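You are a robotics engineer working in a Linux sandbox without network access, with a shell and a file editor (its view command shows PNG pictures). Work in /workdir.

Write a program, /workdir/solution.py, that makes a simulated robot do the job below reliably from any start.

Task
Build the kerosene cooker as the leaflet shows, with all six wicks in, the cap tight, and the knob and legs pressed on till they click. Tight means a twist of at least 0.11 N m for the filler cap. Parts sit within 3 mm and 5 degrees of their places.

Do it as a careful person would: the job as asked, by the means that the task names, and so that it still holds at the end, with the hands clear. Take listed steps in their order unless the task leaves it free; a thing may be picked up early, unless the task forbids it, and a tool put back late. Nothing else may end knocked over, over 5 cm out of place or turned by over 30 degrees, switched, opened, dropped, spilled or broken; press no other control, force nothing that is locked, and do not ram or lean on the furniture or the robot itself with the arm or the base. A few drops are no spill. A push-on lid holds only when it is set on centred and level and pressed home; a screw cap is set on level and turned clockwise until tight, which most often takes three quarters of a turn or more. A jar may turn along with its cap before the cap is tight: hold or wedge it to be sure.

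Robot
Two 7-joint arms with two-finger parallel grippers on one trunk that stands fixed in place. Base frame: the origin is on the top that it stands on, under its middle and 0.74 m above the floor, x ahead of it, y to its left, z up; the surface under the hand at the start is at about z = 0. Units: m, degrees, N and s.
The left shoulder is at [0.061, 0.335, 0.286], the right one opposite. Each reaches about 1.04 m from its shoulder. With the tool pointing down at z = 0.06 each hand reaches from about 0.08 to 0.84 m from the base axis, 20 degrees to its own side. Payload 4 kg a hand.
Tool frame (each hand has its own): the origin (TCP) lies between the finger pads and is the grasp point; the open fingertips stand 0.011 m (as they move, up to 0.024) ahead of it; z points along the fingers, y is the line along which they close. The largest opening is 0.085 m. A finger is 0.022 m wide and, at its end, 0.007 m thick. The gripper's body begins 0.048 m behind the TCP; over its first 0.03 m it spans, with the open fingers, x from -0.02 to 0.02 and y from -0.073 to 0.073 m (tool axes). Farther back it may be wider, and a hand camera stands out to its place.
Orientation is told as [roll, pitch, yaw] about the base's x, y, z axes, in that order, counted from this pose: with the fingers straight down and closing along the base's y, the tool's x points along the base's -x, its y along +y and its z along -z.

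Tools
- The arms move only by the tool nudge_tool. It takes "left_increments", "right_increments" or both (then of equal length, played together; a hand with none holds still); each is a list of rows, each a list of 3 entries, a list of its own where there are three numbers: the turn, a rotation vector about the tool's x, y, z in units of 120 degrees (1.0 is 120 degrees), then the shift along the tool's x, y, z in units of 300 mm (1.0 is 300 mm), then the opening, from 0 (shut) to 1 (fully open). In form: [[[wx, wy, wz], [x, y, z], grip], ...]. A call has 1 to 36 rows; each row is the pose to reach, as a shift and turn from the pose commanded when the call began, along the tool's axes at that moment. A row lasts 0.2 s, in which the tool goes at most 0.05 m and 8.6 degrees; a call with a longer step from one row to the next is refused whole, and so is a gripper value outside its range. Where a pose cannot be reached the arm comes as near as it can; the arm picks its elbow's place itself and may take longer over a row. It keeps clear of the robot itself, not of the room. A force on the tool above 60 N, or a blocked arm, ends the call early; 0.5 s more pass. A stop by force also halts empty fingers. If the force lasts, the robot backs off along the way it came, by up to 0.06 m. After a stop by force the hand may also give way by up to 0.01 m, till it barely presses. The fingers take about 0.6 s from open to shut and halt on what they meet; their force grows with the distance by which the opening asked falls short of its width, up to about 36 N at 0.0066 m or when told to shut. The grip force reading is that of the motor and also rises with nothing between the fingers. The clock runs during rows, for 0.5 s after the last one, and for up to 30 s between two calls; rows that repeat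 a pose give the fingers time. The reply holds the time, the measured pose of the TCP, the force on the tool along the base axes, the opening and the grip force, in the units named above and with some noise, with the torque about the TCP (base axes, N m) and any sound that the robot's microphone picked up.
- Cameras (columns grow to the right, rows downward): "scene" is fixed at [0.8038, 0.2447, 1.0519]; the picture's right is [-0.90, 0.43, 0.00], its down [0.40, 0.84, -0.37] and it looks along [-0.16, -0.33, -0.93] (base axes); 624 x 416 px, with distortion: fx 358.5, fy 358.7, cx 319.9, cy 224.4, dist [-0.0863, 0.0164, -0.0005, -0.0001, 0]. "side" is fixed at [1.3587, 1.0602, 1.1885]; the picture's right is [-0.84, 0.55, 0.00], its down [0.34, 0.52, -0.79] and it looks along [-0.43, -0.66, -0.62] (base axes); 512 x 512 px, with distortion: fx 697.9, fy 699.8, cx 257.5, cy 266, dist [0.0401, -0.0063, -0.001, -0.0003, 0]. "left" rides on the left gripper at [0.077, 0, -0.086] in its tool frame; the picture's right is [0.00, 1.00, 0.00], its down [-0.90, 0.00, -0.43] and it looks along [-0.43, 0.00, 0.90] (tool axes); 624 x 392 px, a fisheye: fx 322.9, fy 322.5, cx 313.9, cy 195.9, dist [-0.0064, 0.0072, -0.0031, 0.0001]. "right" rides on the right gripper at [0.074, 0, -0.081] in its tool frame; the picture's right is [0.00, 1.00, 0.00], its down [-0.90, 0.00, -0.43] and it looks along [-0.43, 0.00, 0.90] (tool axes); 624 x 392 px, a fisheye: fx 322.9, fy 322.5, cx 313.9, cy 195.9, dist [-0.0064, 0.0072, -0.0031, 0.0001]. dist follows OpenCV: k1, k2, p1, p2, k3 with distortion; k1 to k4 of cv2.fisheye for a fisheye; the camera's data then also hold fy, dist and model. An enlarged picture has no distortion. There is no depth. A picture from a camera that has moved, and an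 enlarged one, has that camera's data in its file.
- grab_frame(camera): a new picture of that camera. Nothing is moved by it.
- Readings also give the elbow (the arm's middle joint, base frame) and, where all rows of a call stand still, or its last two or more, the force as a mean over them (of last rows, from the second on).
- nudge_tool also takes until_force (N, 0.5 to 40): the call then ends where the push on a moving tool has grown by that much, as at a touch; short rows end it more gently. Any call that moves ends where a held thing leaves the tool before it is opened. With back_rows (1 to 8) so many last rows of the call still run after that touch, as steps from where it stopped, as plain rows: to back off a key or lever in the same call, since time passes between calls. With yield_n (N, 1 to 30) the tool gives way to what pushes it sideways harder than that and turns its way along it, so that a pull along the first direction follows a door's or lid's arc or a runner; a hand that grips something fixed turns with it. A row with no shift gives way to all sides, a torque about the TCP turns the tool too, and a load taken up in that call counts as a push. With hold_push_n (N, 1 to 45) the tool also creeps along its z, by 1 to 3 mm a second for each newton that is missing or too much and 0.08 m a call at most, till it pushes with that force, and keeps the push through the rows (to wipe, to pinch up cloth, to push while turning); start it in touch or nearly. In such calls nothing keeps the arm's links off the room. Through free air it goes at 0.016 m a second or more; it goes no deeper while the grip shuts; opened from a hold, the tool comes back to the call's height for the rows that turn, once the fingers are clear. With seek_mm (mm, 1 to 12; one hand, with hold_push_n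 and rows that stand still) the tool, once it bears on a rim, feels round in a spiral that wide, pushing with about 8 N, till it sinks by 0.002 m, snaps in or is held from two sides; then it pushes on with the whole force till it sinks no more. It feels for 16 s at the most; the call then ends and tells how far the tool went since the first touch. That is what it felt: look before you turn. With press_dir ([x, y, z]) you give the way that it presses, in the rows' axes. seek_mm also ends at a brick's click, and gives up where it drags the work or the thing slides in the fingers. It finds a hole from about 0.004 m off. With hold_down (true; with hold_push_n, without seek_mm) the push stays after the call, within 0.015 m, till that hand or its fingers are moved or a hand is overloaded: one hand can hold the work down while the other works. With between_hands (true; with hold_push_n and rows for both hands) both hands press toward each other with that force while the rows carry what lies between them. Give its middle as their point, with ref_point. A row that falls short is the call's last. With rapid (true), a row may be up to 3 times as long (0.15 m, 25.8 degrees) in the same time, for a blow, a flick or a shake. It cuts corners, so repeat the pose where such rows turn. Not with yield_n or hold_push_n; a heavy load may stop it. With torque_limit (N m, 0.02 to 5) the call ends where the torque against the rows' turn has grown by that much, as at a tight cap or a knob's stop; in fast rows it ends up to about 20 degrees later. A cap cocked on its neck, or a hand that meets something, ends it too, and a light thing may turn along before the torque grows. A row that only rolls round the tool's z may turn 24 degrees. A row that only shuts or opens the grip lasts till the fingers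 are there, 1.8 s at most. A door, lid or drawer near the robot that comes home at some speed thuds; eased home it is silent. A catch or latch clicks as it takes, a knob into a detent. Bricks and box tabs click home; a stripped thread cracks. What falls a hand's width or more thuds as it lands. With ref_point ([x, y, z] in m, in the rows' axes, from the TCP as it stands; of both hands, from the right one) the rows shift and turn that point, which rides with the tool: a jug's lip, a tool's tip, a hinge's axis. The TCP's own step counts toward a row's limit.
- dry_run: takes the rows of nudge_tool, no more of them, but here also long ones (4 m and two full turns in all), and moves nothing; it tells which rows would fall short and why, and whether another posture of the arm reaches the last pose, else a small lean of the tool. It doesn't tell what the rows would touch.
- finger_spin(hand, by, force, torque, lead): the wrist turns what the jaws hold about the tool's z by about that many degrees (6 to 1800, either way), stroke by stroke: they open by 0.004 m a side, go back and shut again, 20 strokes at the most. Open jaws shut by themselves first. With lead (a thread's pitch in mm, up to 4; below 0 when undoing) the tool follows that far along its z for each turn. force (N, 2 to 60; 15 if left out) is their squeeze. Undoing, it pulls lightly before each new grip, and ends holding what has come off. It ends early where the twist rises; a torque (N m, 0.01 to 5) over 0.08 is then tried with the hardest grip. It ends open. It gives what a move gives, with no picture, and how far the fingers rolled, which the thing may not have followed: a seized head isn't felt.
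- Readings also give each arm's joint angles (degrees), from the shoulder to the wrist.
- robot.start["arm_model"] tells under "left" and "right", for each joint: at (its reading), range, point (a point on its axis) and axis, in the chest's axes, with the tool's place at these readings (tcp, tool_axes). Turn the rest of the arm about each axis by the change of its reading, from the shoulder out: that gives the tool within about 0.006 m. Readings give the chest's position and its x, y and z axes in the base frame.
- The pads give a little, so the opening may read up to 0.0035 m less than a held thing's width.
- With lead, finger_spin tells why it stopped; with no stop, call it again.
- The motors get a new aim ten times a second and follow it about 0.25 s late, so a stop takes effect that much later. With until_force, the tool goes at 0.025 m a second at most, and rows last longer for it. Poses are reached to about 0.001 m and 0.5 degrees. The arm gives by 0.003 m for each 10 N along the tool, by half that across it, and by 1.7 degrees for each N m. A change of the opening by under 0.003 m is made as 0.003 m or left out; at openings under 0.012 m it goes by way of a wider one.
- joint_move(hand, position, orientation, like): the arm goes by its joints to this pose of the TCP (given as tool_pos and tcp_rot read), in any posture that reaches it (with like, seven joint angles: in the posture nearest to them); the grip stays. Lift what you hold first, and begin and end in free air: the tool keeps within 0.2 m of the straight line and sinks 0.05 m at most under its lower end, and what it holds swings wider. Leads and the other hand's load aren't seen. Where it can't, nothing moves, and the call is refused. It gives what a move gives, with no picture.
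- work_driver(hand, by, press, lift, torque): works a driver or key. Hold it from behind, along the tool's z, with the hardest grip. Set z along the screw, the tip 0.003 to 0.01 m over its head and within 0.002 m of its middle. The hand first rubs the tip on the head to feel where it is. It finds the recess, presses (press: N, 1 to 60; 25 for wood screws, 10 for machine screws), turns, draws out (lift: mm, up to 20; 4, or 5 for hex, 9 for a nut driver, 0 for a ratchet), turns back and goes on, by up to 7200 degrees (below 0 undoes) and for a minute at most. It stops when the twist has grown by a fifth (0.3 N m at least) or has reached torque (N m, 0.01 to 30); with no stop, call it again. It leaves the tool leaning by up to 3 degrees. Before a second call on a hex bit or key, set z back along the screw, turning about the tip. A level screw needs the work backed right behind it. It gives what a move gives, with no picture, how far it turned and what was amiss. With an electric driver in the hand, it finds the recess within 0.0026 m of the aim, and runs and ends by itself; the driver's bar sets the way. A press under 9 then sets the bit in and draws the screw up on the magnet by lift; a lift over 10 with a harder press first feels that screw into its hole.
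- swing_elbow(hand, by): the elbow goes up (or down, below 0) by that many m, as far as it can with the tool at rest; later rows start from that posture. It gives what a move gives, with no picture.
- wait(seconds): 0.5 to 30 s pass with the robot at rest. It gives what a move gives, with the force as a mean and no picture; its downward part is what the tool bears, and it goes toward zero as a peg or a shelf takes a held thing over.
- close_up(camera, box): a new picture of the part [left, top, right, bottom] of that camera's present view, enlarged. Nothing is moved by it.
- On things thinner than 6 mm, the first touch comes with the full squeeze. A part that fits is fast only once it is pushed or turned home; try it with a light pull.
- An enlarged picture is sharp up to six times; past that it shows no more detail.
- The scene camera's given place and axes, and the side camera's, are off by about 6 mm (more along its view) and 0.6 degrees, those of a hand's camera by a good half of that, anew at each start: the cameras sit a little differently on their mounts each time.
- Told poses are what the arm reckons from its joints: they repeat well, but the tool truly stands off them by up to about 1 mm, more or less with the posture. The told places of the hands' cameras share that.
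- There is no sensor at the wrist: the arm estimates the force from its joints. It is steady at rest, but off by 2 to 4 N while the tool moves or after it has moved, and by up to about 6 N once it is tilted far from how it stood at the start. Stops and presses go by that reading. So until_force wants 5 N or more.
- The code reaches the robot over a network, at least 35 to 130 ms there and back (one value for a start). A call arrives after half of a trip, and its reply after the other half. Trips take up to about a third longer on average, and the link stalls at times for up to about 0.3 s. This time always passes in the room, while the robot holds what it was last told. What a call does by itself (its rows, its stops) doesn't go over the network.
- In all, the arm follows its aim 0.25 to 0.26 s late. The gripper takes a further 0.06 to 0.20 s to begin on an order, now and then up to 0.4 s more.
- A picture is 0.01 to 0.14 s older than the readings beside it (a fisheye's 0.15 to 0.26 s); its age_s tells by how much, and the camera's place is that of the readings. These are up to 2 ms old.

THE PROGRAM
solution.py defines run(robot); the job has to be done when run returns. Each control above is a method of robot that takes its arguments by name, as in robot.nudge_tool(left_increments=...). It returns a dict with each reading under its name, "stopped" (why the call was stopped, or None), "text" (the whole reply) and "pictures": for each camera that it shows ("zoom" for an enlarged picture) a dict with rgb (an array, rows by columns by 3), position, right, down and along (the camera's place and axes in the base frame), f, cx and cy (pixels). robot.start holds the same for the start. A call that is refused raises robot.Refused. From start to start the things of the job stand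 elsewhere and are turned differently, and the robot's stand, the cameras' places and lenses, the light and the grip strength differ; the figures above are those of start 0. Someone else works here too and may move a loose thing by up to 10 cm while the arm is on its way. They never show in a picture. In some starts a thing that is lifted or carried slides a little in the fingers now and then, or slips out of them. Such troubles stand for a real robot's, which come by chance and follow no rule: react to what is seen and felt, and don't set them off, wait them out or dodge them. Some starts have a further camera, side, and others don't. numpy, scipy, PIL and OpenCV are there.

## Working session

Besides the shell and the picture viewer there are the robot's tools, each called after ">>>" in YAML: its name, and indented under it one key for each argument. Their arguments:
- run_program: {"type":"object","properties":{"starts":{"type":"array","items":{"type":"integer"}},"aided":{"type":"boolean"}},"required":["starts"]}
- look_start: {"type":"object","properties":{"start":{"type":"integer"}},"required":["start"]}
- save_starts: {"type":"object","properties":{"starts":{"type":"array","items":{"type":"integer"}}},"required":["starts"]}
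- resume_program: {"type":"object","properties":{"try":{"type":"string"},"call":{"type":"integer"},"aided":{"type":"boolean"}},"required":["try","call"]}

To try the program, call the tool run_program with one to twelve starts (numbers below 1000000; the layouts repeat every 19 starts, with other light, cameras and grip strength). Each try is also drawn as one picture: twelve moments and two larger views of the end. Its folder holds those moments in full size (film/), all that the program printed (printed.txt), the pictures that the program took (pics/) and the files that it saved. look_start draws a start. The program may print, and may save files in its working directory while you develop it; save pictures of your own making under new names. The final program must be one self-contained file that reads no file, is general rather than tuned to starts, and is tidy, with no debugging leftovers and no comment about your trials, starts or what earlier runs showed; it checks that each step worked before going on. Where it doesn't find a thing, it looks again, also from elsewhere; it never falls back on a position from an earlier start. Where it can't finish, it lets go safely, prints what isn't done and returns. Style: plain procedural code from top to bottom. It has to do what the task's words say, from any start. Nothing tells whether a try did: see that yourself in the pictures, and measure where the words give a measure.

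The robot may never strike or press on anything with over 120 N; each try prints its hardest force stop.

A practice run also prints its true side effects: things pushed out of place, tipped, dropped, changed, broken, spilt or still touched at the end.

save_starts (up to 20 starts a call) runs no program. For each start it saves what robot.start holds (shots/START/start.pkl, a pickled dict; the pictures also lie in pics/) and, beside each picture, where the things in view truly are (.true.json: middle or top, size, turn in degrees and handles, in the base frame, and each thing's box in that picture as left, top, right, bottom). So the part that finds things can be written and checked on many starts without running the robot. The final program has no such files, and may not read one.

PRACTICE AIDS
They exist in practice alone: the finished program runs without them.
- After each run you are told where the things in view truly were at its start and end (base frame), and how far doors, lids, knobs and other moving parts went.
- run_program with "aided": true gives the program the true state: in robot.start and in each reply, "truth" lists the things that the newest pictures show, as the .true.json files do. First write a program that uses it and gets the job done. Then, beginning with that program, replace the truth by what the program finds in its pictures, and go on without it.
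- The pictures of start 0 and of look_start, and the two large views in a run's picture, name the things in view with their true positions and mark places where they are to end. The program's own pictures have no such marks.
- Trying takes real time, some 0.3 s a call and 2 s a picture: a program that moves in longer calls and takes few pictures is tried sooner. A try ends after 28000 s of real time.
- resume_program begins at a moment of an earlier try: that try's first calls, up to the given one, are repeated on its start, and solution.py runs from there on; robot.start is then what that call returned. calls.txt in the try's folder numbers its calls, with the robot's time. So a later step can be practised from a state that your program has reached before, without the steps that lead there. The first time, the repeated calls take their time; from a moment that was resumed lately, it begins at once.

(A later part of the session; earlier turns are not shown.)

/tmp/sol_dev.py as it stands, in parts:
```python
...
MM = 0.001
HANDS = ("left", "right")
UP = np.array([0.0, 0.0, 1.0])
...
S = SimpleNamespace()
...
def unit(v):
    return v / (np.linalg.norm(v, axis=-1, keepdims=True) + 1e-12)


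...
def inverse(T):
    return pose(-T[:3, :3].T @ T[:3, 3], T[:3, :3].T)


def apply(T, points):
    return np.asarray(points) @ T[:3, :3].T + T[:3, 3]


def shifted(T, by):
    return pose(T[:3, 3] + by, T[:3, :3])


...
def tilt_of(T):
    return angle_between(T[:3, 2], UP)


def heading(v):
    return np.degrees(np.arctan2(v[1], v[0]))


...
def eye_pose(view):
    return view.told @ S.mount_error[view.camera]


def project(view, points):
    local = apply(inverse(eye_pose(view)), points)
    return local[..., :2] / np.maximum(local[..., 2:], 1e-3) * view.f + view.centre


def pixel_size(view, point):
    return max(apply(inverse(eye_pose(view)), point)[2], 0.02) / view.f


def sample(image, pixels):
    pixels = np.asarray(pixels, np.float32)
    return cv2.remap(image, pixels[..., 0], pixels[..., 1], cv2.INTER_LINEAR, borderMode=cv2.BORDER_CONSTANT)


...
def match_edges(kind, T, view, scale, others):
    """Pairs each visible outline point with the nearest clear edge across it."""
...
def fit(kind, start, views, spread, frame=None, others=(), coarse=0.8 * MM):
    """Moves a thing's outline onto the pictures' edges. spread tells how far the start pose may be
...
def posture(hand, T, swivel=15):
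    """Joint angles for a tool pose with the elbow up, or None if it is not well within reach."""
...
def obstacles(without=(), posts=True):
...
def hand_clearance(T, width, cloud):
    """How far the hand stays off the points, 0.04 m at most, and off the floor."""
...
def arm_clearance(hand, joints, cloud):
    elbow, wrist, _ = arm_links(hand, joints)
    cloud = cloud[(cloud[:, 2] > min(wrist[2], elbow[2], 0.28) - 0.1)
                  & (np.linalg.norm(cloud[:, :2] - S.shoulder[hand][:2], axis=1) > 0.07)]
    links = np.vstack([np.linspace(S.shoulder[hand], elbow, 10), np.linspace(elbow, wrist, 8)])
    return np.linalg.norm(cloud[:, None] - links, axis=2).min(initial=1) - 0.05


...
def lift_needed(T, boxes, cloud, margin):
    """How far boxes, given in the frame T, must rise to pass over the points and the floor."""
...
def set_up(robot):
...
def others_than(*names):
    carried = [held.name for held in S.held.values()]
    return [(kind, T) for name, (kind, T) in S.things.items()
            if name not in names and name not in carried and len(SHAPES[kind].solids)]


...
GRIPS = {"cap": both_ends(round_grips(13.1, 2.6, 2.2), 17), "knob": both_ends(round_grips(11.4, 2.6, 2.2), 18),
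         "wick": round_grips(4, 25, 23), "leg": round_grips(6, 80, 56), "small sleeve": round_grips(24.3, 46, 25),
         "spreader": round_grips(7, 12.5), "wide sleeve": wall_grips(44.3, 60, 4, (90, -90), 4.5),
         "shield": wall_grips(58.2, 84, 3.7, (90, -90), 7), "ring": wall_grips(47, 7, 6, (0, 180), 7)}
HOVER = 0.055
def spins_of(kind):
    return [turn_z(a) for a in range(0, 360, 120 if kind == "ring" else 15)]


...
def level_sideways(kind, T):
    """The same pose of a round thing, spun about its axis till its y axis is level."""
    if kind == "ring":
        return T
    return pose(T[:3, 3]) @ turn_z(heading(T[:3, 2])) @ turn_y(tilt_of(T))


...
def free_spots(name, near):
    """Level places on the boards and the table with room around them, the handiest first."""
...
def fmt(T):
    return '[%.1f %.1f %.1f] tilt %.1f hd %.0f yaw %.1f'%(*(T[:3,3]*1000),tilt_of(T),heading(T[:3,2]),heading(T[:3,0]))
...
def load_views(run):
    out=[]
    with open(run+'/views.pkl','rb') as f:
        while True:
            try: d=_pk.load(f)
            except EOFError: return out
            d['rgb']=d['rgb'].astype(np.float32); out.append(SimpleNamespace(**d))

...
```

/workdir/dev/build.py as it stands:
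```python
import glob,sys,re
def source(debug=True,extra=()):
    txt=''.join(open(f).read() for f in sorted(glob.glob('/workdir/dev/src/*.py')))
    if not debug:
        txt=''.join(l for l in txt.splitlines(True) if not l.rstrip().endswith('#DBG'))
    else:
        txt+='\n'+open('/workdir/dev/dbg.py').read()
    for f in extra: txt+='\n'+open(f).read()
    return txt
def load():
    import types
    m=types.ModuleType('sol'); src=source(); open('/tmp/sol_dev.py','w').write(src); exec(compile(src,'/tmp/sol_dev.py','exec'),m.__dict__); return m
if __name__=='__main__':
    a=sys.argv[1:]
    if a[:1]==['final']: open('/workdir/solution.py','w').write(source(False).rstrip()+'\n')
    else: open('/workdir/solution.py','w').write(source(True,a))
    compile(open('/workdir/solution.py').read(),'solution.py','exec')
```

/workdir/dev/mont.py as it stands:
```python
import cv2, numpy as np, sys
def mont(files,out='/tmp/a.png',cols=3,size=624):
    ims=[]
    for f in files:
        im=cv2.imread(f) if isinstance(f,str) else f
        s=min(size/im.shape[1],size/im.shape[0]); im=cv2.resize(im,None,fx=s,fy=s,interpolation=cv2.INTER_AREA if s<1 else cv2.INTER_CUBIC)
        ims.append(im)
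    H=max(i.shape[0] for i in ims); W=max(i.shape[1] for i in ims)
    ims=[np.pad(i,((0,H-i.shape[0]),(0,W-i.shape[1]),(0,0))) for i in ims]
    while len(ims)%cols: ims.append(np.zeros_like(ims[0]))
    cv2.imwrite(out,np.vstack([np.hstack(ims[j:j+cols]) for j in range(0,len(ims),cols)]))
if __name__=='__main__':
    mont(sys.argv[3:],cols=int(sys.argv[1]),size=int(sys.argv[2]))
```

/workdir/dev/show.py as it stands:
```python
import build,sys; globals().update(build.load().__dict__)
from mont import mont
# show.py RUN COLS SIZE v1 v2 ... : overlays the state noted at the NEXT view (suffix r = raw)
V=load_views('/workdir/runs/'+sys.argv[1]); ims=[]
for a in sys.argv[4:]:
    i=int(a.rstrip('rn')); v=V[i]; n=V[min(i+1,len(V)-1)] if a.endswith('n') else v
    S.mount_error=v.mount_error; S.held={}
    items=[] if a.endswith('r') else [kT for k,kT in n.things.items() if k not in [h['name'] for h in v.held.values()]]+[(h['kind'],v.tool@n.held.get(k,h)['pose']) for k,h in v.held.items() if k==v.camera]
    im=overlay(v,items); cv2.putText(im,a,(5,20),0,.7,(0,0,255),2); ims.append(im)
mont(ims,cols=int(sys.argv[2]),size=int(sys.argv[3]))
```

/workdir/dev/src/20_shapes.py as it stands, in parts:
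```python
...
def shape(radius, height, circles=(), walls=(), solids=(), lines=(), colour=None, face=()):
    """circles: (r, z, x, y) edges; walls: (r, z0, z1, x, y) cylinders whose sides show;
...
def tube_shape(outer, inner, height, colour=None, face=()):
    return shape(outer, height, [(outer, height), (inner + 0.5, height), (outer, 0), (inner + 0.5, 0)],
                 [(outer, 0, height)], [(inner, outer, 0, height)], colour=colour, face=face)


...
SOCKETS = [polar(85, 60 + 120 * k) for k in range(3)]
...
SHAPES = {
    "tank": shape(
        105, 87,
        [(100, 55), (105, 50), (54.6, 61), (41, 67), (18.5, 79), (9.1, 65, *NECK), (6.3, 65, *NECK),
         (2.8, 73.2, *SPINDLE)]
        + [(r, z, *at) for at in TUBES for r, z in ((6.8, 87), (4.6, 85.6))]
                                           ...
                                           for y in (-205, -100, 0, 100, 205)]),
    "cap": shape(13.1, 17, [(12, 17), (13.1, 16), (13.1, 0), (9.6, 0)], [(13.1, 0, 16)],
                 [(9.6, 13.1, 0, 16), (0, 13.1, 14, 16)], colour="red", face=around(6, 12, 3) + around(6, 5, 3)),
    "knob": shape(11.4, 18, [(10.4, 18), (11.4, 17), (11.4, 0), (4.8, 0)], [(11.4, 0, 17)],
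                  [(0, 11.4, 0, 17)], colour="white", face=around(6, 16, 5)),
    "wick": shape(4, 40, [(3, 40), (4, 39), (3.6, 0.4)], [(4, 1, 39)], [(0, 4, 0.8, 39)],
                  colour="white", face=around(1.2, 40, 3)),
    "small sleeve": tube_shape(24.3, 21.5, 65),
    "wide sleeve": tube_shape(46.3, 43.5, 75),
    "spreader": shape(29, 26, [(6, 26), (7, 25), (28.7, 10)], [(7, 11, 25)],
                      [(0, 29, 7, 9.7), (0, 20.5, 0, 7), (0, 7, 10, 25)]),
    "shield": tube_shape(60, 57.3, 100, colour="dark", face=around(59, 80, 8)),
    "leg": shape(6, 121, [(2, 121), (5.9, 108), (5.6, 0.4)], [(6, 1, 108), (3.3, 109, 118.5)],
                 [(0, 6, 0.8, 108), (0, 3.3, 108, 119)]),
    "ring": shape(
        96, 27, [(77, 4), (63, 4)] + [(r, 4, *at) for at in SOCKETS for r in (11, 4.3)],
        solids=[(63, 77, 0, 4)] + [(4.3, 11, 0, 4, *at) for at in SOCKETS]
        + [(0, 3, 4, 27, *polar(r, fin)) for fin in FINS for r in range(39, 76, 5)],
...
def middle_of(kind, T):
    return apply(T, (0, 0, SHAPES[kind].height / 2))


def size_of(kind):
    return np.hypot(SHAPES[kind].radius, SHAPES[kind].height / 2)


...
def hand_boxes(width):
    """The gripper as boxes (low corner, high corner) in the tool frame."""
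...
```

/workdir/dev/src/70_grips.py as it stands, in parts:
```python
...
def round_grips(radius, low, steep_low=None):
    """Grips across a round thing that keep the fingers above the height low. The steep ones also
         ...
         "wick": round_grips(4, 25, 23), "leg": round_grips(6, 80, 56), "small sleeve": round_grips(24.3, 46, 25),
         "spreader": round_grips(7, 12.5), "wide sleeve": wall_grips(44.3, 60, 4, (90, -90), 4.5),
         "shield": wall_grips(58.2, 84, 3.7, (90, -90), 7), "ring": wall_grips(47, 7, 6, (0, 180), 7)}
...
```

View /tmp/a.png

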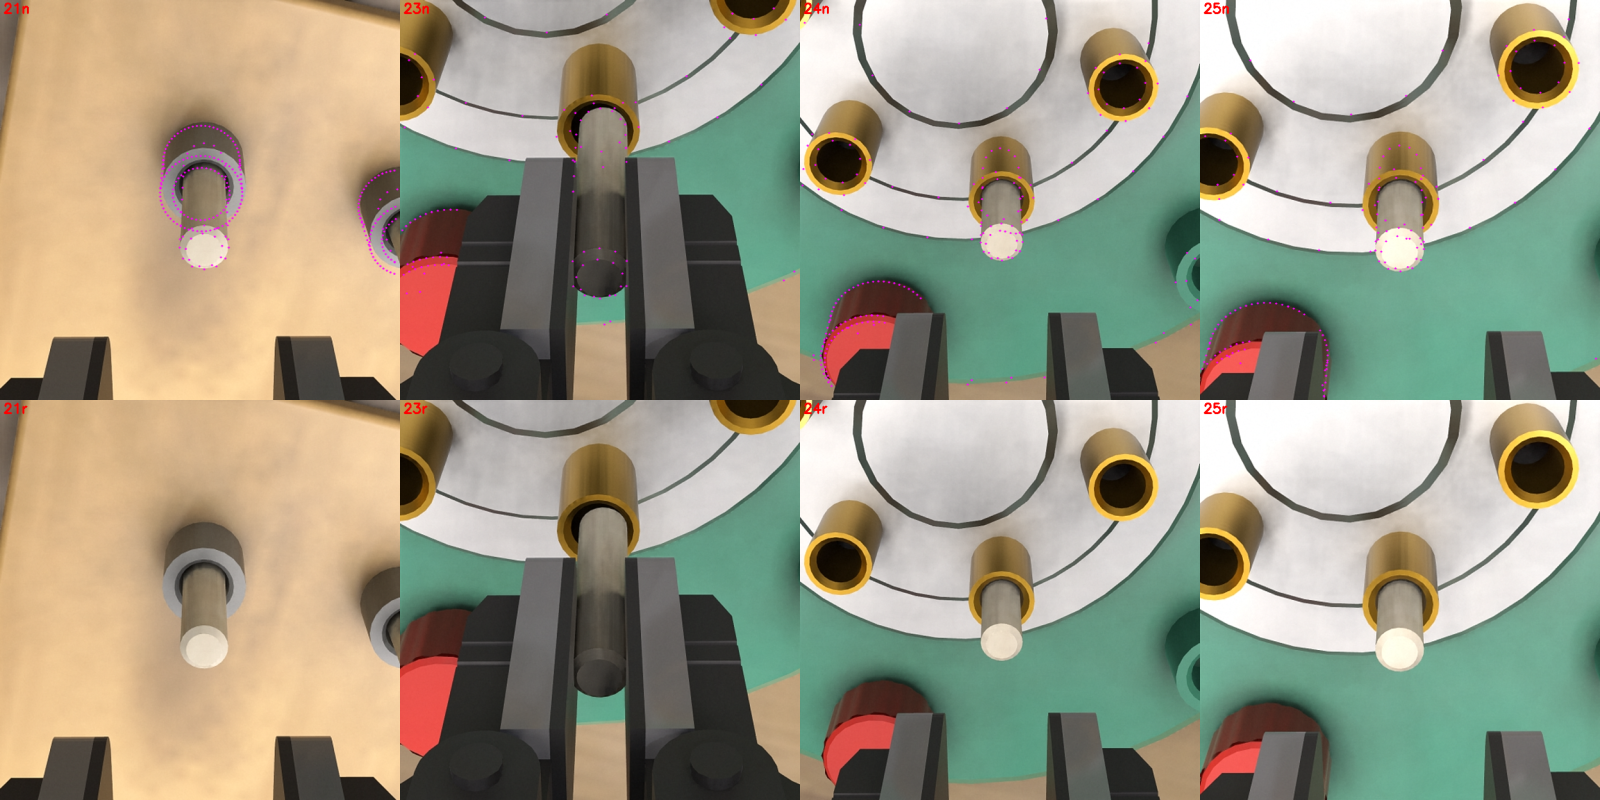

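```bash
cd /workdir/dev; cat > t19.py <<'E'
import build,sys,re; M=build.load(); globals().update(M.__dict__)
TN={'wick':'wick','knob':'wick knob','cap':'filler cap','leg':'cooker leg','ring':'pan ring','spreader':'flame spreader','small sleeve':'small flame sleeve','wide sleeve':'wide flame sleeve','shield':'heat shield'}
runs=sys.argv[2].split(',')
VV={r:load_views('/workdir/runs/'+r) for r in runs}
for kind in sys.argv[1].split(','):
    form=SHAPES[kind]; C0,W0,L0=form.circles.copy(),form.walls.copy(),form.lines.copy()
    key=[('c',)+tuple(np.round(np.r_[c[:2],np.hypot(*c[2:])]/MM,1)) for c in C0]+[('w',round(w[0]/MM,1)) for w in W0]+[('l',)]*len(L0); groups=sorted(set(key))
    items=[]
    for run,V in VV.items():
        for i,v in enumerate(V[:-1]):
            if i<13 or v.camera=='scene': continue
            n=V[i+1]; S.mount_error=v.mount_error
            cands=[(k,v.tool@n.held[v.camera]['pose']) for k in [n.held[v.camera]['name']] if v.camera in v.held and v.held[v.camera]['kind']==kind] if v.camera in n.held else []
            cands+=[(k,T) for k,(kk,T) in v.things.items() if kk==kind and k not in [h['name'] for h in v.held.values()]]
            for k,T in cands:
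                mid=middle_of(kind,T)
                if np.abs(project(v,mid)-312).max()>150 or size_of(kind)/pixel_size(v,mid)<90: continue
                tr=[t for t in v.truth if t['name']==TN[kind] and np.linalg.norm(np.array(t['centre'])-mid)<.013]
                if not tr or tilt_of(T)>3: continue
                z=(tr[0]['centre'][2]+sum(tr[0]['foot_top_z']))/3
                e=eye_pose(v)[:3,3]; T=shifted(T,(mid-e)/(mid-e)[2]*(z-mid[2]))
                items.append([v,k,T,z])
    d=np.zeros((len(groups),2))
    def setform():
        g=d[[groups.index(q) for q in key]]; C,W,L=C0.copy(),W0.copy(),L0.copy()
        C[:,:2]+=g[:len(C)]; W[:,0]+=g[len(C):len(C)+len(W),0]
        if len(L): L[:,[2,5]]+=g[-1,1]
        form.circles,form.walls,form.lines=C,W,L; return C,W,L
    for it in range(3):
        H=np.zeros((2*len(groups),)*2);b=np.zeros(2*len(groups));cnt=np.zeros(len(groups));sure=np.zeros(len(groups)); shs=[]
        for item in items:
            v,k,T,z=item
            S.mount_error=v.mount_error; S.things=v.things; S.held={kk:SimpleNamespace(**h) for kk,h in v.held.items()}
            hiding=others_than(k); C,W,L=setform()
            T,sh=fit(kind,T,[v],(1.5,1.5,.05,.5,.5,1),others=hiding,coarse=.8*MM); item[2]=T; shs.append(sh)
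            A=[];r=[];w=[]
            for j,q in enumerate(key):
                form.circles=C[j:j+1] if q[0]=='c' else C[:0]; form.walls=W[j-len(C):j-len(C)+1] if q[0]=='w' else W[:0]; form.lines=L[j-len(C)-len(W):j-len(C)-len(W)+1] if q[0]=='l' else L[:0]
                try: m=match_edges(kind,T,v,.12*MM,hiding)
                except Exception: m=None
                if not m: continue
                c=C[j,2:] if q[0]=='c' else np.zeros(2)
                P=apply(T,m.points); rad=unit((m.points-np.r_[c,0])*(1,1,0))@T[:3,:3].T*(q[0]!='l')
                def J(dv): return ((project(v,P+dv*1e-4)-project(v,P))*m.normals).sum(1)/.1
                a=np.zeros((len(P),6+2*len(groups))); g=groups.index(q)
                for ax in range(3):
                    a[:,ax]=J(np.eye(3)[ax]); a[:,3+ax]=J(np.cross(np.eye(3)[ax],P-middle_of(kind,T))*np.radians(1)/MM)
                a[:,6+2*g]=J(rad); a[:,7+2*g]=J(UP)
                A.append(a); r.append(m.offset); w.append(m.sure/(1+(m.offset/(2*m.blur))**2)**2/m.blur**2); cnt[g]+=len(P); sure[g]+=(w[-1]*m.blur**2).sum()
            if not A: continue
            A=np.vstack(A);r=np.concatenate(r);w=np.concatenate(w)*.5
            N=A.T*w@A; y=A.T*w@r; N[:6,:6]+=np.diag([.1,.1,6,2,2,.5]); y[2]-=6*(middle_of(kind,T)[2]-z)/MM
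            Ni=np.linalg.inv(N[:6,:6]); H+=N[6:,6:]-N[6:,:6]@Ni@N[:6,6:]; b+=y[6:]-N[6:,:6]@Ni@y[:6]
        pr=np.tile([1,6],len(groups))
        d+=np.linalg.solve(H+np.diag(pr),b-pr*d.ravel()/MM).reshape(-1,2)*MM
    print(kind,len(items),np.round(np.mean(shs),2))
    for g,q,c,s in zip(groups,d,cnt,sure): print('  ',g,np.round(q/MM,2),int(c),round(s/max(c,1),2))
    form.circles,form.walls,form.lines=C0,W0,L0
E
time python3 t19.py "wick,knob,cap,leg,ring,spreader,small sleeve,wide sleeve,shield" 011_start12,011_start2,011_start0
```

```text
wick 33 0.65
   ('c', 3.0, 40.0, 0.0) [-0.07 -0.08] 567 0.54
   ('c', 3.6, 0.4, 0.0) [0.38 0.28] 97 0.93
   ('c', 4.0, 39.0, 0.0) [-0.08 -0.2 ] 541 0.78
   ('w', 4.0) [-0.08 -0.03] 478 0.74
knob 6 0.71
   ('c', 4.8, 0.0, 0.0) [0. 0.] 0 0.0
   ('c', 10.4, 18.0, 0.0) [0.12 0.16] 432 0.64
   ('c', 11.4, 0.0, 0.0) [ 0.27 -0.12] 239 0.53
   ('c', 11.4, 17.0, 0.0) [ 0.1  -0.01] 425 0.86
   ('w', 11.4) [0.08 0.  ] 124 0.54
cap 8 0.76
   ('c', 9.6, 0.0, 0.0) [0. 0.] 0 0.0
   ('c', 12.0, 17.0, 0.0) [0.01 0.2 ] 576 0.84
   ('c', 13.1, 0.0, 0.0) [ 0.05 -0.09] 281 0.59
   ('c', 13.1, 16.0, 0.0) [-0.1   0.11] 536 0.73
   ('w', 13.1) [0.05 0.09] 81 0.45
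leg 4 0.82
   ('c', 2.0, 121.0, 0.0) [-0.09  0.  ] 80 0.97
   ('c', 5.6, 0.4, 0.0) [0. 0.] 0 0.0
   ('c', 5.9, 108.0, 0.0) [-0.23 -0.01] 66 0.63
   ('w', 3.3) [0. 0.] 0 0.0
   ('w', 6.0) [-0.02 -0.  ] 56 0.81
ring 2 0.56
   ('c', 4.3, 4.0, 85.0) [0.14 0.17] 60 0.64
   ('c', 11.0, 4.0, 85.0) [-0.    0.16] 60 0.63
   ('c', 63.0, 4.0, 0.0) [-0.16 -0.42] 93 0.7
   ('c', 77.0, 4.0, 0.0) [0.85 0.31] 65 0.54
   ('l',) [0.  0.1] 24 0.63
spreader 7 0.89
   ('c', 6.0, 26.0, 0.0) [0.02 0.14] 140 0.97
   ('c', 7.0, 25.0, 0.0) [ 0.47 -0.39] 175 0.89
   ('c', 28.7, 10.0, 0.0) [-0.23  0.15] 501 0.86
   ('w', 7.0) [ 0.44 -0.  ] 18 0.82
small sleeve 14 0.54
   ('c', 22.0, 0.0, 0.0) [-0.43  0.06] 35 0.74
   ('c', 22.0, 65.0, 0.0) [ 0.12 -0.05] 463 0.73
   ('c', 24.3, 0.0, 0.0) [0.18 0.04] 305 0.63
   ('c', 24.3, 65.0, 0.0) [ 0.12 -0.  ] 487 0.67
   ('w', 24.3) [ 0.14 -0.  ] 154 0.58
wide sleeve 11 0.82
   ('c', 44.0, 0.0, 0.0) [-0.42  0.24] 161 0.68
   ('c', 44.0, 75.0, 0.0) [ 0.21 -0.11] 705 0.85
   ('c', 46.3, 0.0, 0.0) [0.26 0.06] 168 0.77
   ('c', 46.3, 75.0, 0.0) [ 0.25 -0.07] 695 0.82
   ('w', 46.3) [0.22 0.  ] 98 0.63
shield 6 0.87
   ('c', 57.8, 0.0, 0.0) [0. 0.] 0 0.0
   ('c', 57.8, 100.0, 0.0) [0.1  0.03] 317 0.84
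   ('c', 60.0, 0.0, 0.0) [0.16 0.05] 35 0.85
   ('c', 60.0, 100.0, 0.0) [ 0.17 -0.04] 317 0.86
   ('w', 60.0) [ 0.2 -0. ] 14 0.95
real	0m19.236s
user	0m16.353s
sys	0m3.059s
```

```bash
cd /workdir/dev; cat > moved.py <<'E'
import build,sys; M=build.load(); globals().update(M.__dict__)
for run in sys.argv[1:]:
    V=load_views('/workdir/runs/'+run); last={}
    for i,v in enumerate(V):
        for t in v.truth or []:
            if t['name'] in('wick','cooker leg'): continue
            c=np.array(t['centre'])
            if t['name'] in last and np.linalg.norm(c-last[t['name']][0])>.004 and c[2]<.062 and last[t['name']][0][2]<.062:
                print(run,t['name'],'v%d->v%d'%(last[t['name']][1],i),'calls',V[last[t['name']][1]].call,v.call,last[t['name']][0],c,'tool',None if v.tool is None else np.round(v.tool[:3,3],3))
            last[t['name']]=(c,i)
E
python3 moved.py 010_start8 010_start3 011_start12 011_start2 011_start0 009_start2 009_start9 009_start11 009_start13 009_start15 2>&1 | cut -c1-200; grep -n "small" ../runs/010_start3/notes.txt ../runs/010_start8/notes.txt | cut -c1-200 | head
```

```text
010_start8 wide flame sleeve v45->v46 calls 201 210 [ 0.55  -0.217  0.047] [ 0.546 -0.126  0.046] tool [ 0.564 -0.109  0.232]
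010_start3 small flame sleeve v44->v45 calls 188 191 [ 0.66  -0.417  0.042] [ 0.64  -0.394  0.042] tool [ 0.663 -0.419  0.127]
010_start3 small flame sleeve v45->v46 calls 191 200 [ 0.64  -0.394  0.042] [ 0.631 -0.399  0.042] tool [ 0.529 -0.081  0.181]
011_start2 wick knob v13->v14 calls 34 40 [0.474 0.435 0.011] [0.432 0.366 0.037] tool [0.428 0.352 0.055]
011_start2 wick knob v14->v15 calls 40 48 [0.432 0.366 0.037] [0.433 0.367 0.018] tool [0.432 0.365 0.091]
../runs/010_start3/notes.txt:10:[17 t43 r69 v6] small sleeve 0.755 [661.0 -417.3 9.2] tilt 0.1 hd -3 yaw -0.0
../runs/010_start3/notes.txt:75:[191 t441 r734 v45] take small sleeve right lean 0 cost 0.667 0.022 [658.5 -417.1 9.2] tilt 0.0 hd -8 yaw -0.0 [-2.5  0.3  0. ]
../runs/010_start3/notes.txt:80:[210 t475 r800 v48] placed small sleeve 0.116 [-3.2 3.8 63.5] tilt 5.4 hd -74 yaw 14.4 [([0.631, -0.399, 0.042], 0)]
../runs/010_start8/notes.txt:10:[16 t43 r67 v6] small sleeve 0.79 [702.6 -351.2 9.3] tilt 0.1 hd 37 yaw -0.0
../runs/010_start8/notes.txt:75:[198 t414 r691 v44] no plan small sleeve
```

```bash
cd /workdir/dev; python3 - <<'E'
p='src/20_shapes.py'; s=open(p).read()
s=s.replace('''"cap": shape(13.1, 17, [(12, 17), (13.1, 16), (13.1, 0), (9.6, 0)]''','''"cap": shape(13.1, 17, [(12, 17.1), (13, 16.1), (13.1, 0), (9.6, 0)]''')
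s=s.replace('''"knob": shape(11.4, 18, [(10.4, 18), (11.4, 17), (11.4, 0), (4.8, 0)], [(11.4, 0, 17)],''','''"knob": shape(11.5, 18, [(10.5, 18.1), (11.5, 17), (11.6, 0), (4.8, 0)], [(11.5, 0, 17)],''')
s=s.replace('''[(3, 40), (4, 39), (3.6, 0.4)], [(4, 1, 39)], [(0, 4, 0.8, 39)]''','''[(2.93, 40), (3.92, 38.9), (3.92, 0.8)], [(3.92, 1, 39)], [(0, 3.9, 0.8, 39)]''')
s=s.replace('tube_shape(24.3, 21.5, 65)','tube_shape(24.45, 21.5, 65)').replace('tube_shape(46.3, 43.5, 75)','tube_shape(46.55, 43.6, 75)').replace('tube_shape(60, 57.3, 100,','tube_shape(60.2, 57.4, 100,')
s=s.replace('''[(6, 26), (7, 25), (28.7, 10)], [(7, 11, 25)],
                      [(0, 29, 7, 9.7), (0, 20.5, 0, 7), (0, 7, 10, 25)]''','''[(6, 26.1), (7.45, 24.6), (28.5, 10.1)], [(7.45, 11, 24.5)],
                      [(0, 29, 7, 9.7), (0, 20.5, 0, 7), (0, 7.4, 10, 24.5)]''')
s=s.replace("[(2, 121), (5.9, 108), (5.6, 0.4)]","[(1.9, 121), (5.75, 108), (5.9, 0.6)]")
s=s.replace("[(77, 4), (63, 4)] + [(r, 4, *at) for at in SOCKETS for r in (11, 4.3)]","[(77.9, 4), (62.6, 4)] + [(r, 4, *at) for at in SOCKETS for r in (11, 4.4)]").replace("solids=[(63, 77, 0, 4)]","solids=[(63, 77.5, 0, 4)]")
open(p,'w').write(s)
p='src/70_grips.py'; s=open(p).read()
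s=s.replace("round_grips(7, 12.5)","round_grips(7.5, 12.5)")
open(p,'w').write(s)
E
cat t13.py; cat t12.py; python3 show.py 007_start17 2 800 5n 6n
```

```text
import build,sys,time,glob,pickle; M=build.load(); globals().update(M.__dict__)
M.note=lambda *a: None
def fake_take(name,plan): print('   [aside: %s lean %d top %d -> %s]'%(plan.hand,plan.grip.lean,plan.grip.from_top,fmt(plan.goal)),end=''); S.things[name]=(S.things[name][0],plan.goal)
M.take=fake_take; M.put_down=lambda *a: None
for n in sys.argv[1:]:
    st=pickle.load(open('/workdir/shots/%s/start.pkl'%n,'rb'))
    set_up(SimpleNamespace(start=st)); del S.robot
    S.things=pickle.load(open('/workdir/dev/things_%s.pkl'%n,'rb')); t=time.time()
    print('start',n,end=': ')
    for job in STEPS:
        for _ in range(4):
            plan=plan_mount(job,S.things[job.name][1])
            if plan: break
            try: set_aside(job.name,lambda T: plan_mount(job,T))
            except Trouble as e: print('TROUBLE',e,end=' '); break
        if plan: print('%s%s%+d/%.1f'%(job.name[:2],plan.hand[0].upper(),plan.grip.lean,plan.cost),end=' ')
        S.things[job.name]=(job.kind,seat_of(job))
    print('%.0fs'%(time.time()-t),flush=True)
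import build,sys,time,glob,pickle; M=build.load(); globals().update(M.__dict__)
M.note=lambda *a: None
for r in sys.argv[1:]:
    st=pickle.load(open('/workdir/shots/%d/start.pkl'%(int(r.split('start')[1])%19),'rb'))
    set_up(SimpleNamespace(start=st)); del S.robot
    V=load_views('/workdir/runs/'+r); S.things={k:v for k,v in V[12].things.items() if k in('tank','left board','right board','leaflet')}; S.mount_error=V[12].mount_error
    for hand,vs,row,kinds in (('left',V[5:7],'wick',['ring','knob']),('right',V[11:13],'leg',['shield','wide sleeve','small sleeve','spreader','cap'])):
        survey_board(hand,vs,row,kinds)
    pickle.dump(S.things,open('/workdir/dev/things_%s.pkl'%r.split('start')[1],'wb'))
```

View /workdir/shots/17/pics/000_scene.png

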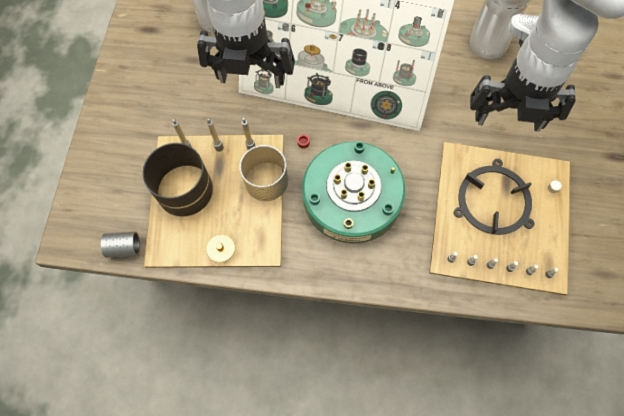

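```bash
cd /workdir/dev; cat > t20.py <<'E'
import build,sys,time,glob,pickle,collections; M=build.load(); globals().update(M.__dict__)
n=sys.argv[1]; st=pickle.load(open('/workdir/shots/%s/start.pkl'%n,'rb'))
set_up(SimpleNamespace(start=st)); del S.robot
S.things=pickle.load(open('/workdir/dev/things_%s.pkl'%n,'rb'))
for name in sys.argv[2:]:
    kind,T=S.things[name]; print(name,fmt(T)); T=level_sideways(kind,T); cloud=obstacles([name])
    for hand in HANDS:
        for g in GRIPS[kind]:
            why=collections.Counter(); w=g.thickness+.007
            for sp in spins_of(kind):
                U=T@sp@g.tool
                if not(abs(U[2,1])<.2 and U[2,2]<-.45): continue
                j=posture(hand,U)
                if j is None: why['reach']+=1; continue
                if posture(hand,shifted(U,UP*HOVER)) is None: why['reachH']+=1; continue
                gap,fl=hand_clearance(U,w,cloud)
                if gap<1.2*MM: why['gap']+=1
                elif fl<.8*MM: why['floor%.1f'%(fl/MM)]+=1
                elif arm_clearance(hand,j,cloud)<.015: why['arm']+=1
                elif lift_needed(U,hand_boxes(w),cloud[cloud[:,2]>U[2,3]-.01],.7*MM)>0: why['lift']+=1
                else: why['OK']+=1
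            if why and set(why)!={'reach'}: print('  ',hand,g.lean,g.from_top,dict(why))
    print(np.round(np.array(free_spots(name,T[:3,3]))*1000).tolist())
E
python3 t20.py 17 cap "small sleeve"
```

```text
cap [382.2 -73.7 17.0] tilt 180.0 hd -160 yaw 180.0
   left 0 False {'OK': 13, 'gap': 8, 'reach': 3}
   left 15 False {'OK': 7, 'gap': 13, 'reach': 4}
   left -15 False {'gap': 16, 'OK': 7, 'reach': 1}
   left 28 False {'OK': 8, 'gap': 10, 'reach': 6}
   left -28 False {'gap': 19, 'OK': 3, 'reach': 2}
   left 50 False {'gap': 8, 'reach': 14, 'reachH': 1, 'OK': 1}
   left 56 False {'reach': 15, 'reachH': 2, 'gap': 7}
   left 61 False {'reach': 17, 'gap': 7}
   left -33 False {'gap': 21, 'OK': 1, 'reach': 2}
   left -40 False {'gap': 16, 'reachH': 2, 'reach': 5, 'OK': 1}
   right 0 False {'OK': 16, 'reach': 3, 'gap': 5}
   right 15 False {'OK': 8, 'gap': 8, 'reach': 8}
   right -15 False {'gap': 14, 'reach': 3, 'OK': 7}
   right 28 False {'OK': 5, 'gap': 8, 'reach': 11}
   right -28 False {'gap': 19, 'reach': 4, 'OK': 1}
   right 50 False {'reach': 17, 'gap': 6, 'reachH': 1}
   right 56 False {'reach': 18, 'gap': 5, 'reachH': 1}
   right 61 False {'reach': 18, 'reachH': 2, 'gap': 4}
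   right -33 False {'gap': 20, 'reach': 4}
   right -40 False {'gap': 19, 'reach': 5}
[[362.0, -94.0, 0.0], [322.0, -314.0, 0.0], [342.0, -154.0, 0.0], [262.0, -334.0, 0.0], [342.0, -234.0, 0.0], [362.0, -34.0, 0.0], [642.0, -54.0, 0.0], [622.0, -114.0, 9.0]]
small sleeve [658.2 -380.4 24.4] tilt 90.0 hd -79 yaw 101.1
   right 50 True {'OK': 1}
   right 56 True {'OK': 1}
   right 61 True {'OK': 1}
   right 90 True {'OK': 1}
[]
```

```bash
cd /workdir/dev; python3 - <<'E'
import build,pickle; M=build.load(); globals().update(M.__dict__)
from mont import mont
V=load_views('/workdir/runs/007_start17'); T=pickle.load(open('things_17.pkl','rb'))['small sleeve'][1]; ims=[]
for i in (11,12):
    v=V[i]; S.mount_error=V[12].mount_error; u,w=project(v,middle_of('small sleeve',T)).astype(int)
    im=np.clip(v.rgb[max(w-55,0):w+55,max(u-55,0):u+55,::-1],0,255).astype(np.uint8); ims.append(cv2.resize(im,(500,500),interpolation=cv2.INTER_CUBIC))
V=load_views('/workdir/runs/011_start12')
ims.append(np.clip(V[55].rgb[...,::-1],0,255).astype(np.uint8))
mont(ims,cols=3,size=500)
E
```

```text
(no output)
```

View /tmp/a.png

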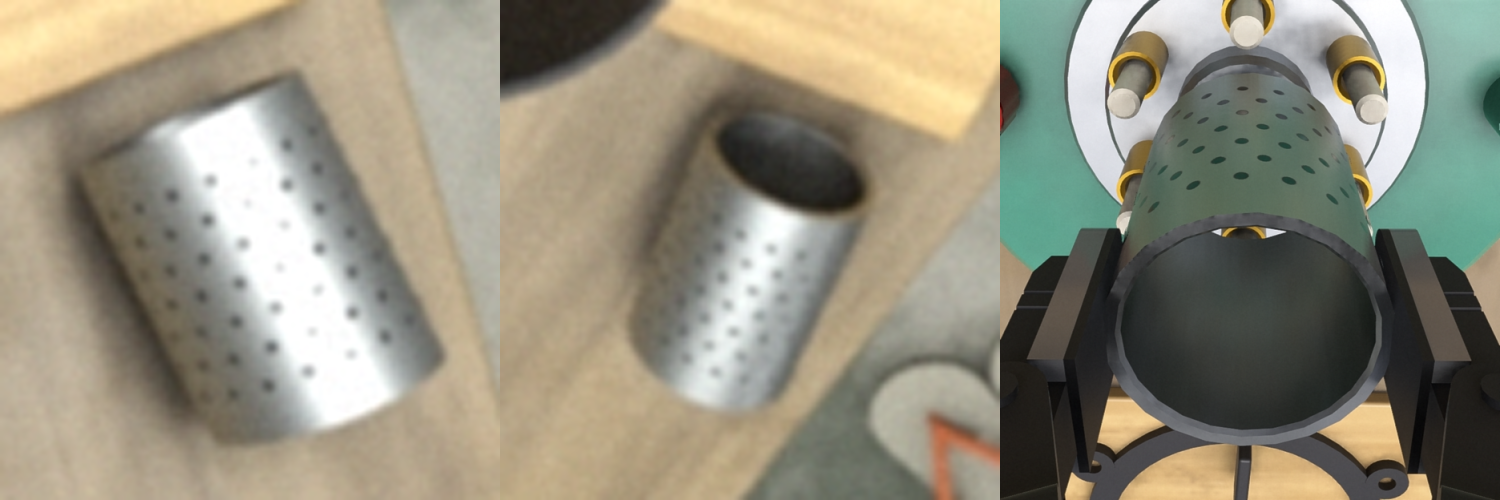

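```bash
cd /workdir/dev; python3 - <<'E'
import build,pickle; M=build.load(); globals().update(M.__dict__)
from mont import mont
V=load_views('/workdir/runs/011_start12'); ims=[]
def unwrap(v,T,kind):
    f=SHAPES[kind]; e=apply(inverse(T),eye_pose(v)[:3,3]); a0=np.radians(heading(e))
    a,z=np.meshgrid(a0+np.linspace(-.9,.9,400),np.linspace(f.height+.003,-.003,int((f.height+.006)*8000)))
    im=sample(v.rgb,project(v,apply(T,np.dstack([f.radius*np.cos(a),f.radius*np.sin(a),z]))))
    im=np.clip(im[...,::-1]*1.5,0,255).astype(np.uint8).copy()
    for k in range(0,int(f.height/MM)+1,5): y=int((f.height/MM+3-k)*8); cv2.line(im,(0,y),(20,y),(0,0,255),1); cv2.putText(im,str(k),(22,y+4),0,.4,(0,0,255),1)
    return im
for i in (53,56):
    v=V[i]; S.mount_error=v.mount_error; ims.append(unwrap(v,V[i+1].things['small sleeve'][1],'small sleeve'))
W=load_views('/workdir/runs/007_start17'); T=pickle.load(open('things_17.pkl','rb'))['small sleeve'][1]; S.mount_error=W[12].mount_error
ims.append(unwrap(W[11],T,'small sleeve'))
cv2.imwrite('/tmp/a.png',np.hstack(ims))
E
```

```text
(no output)
```

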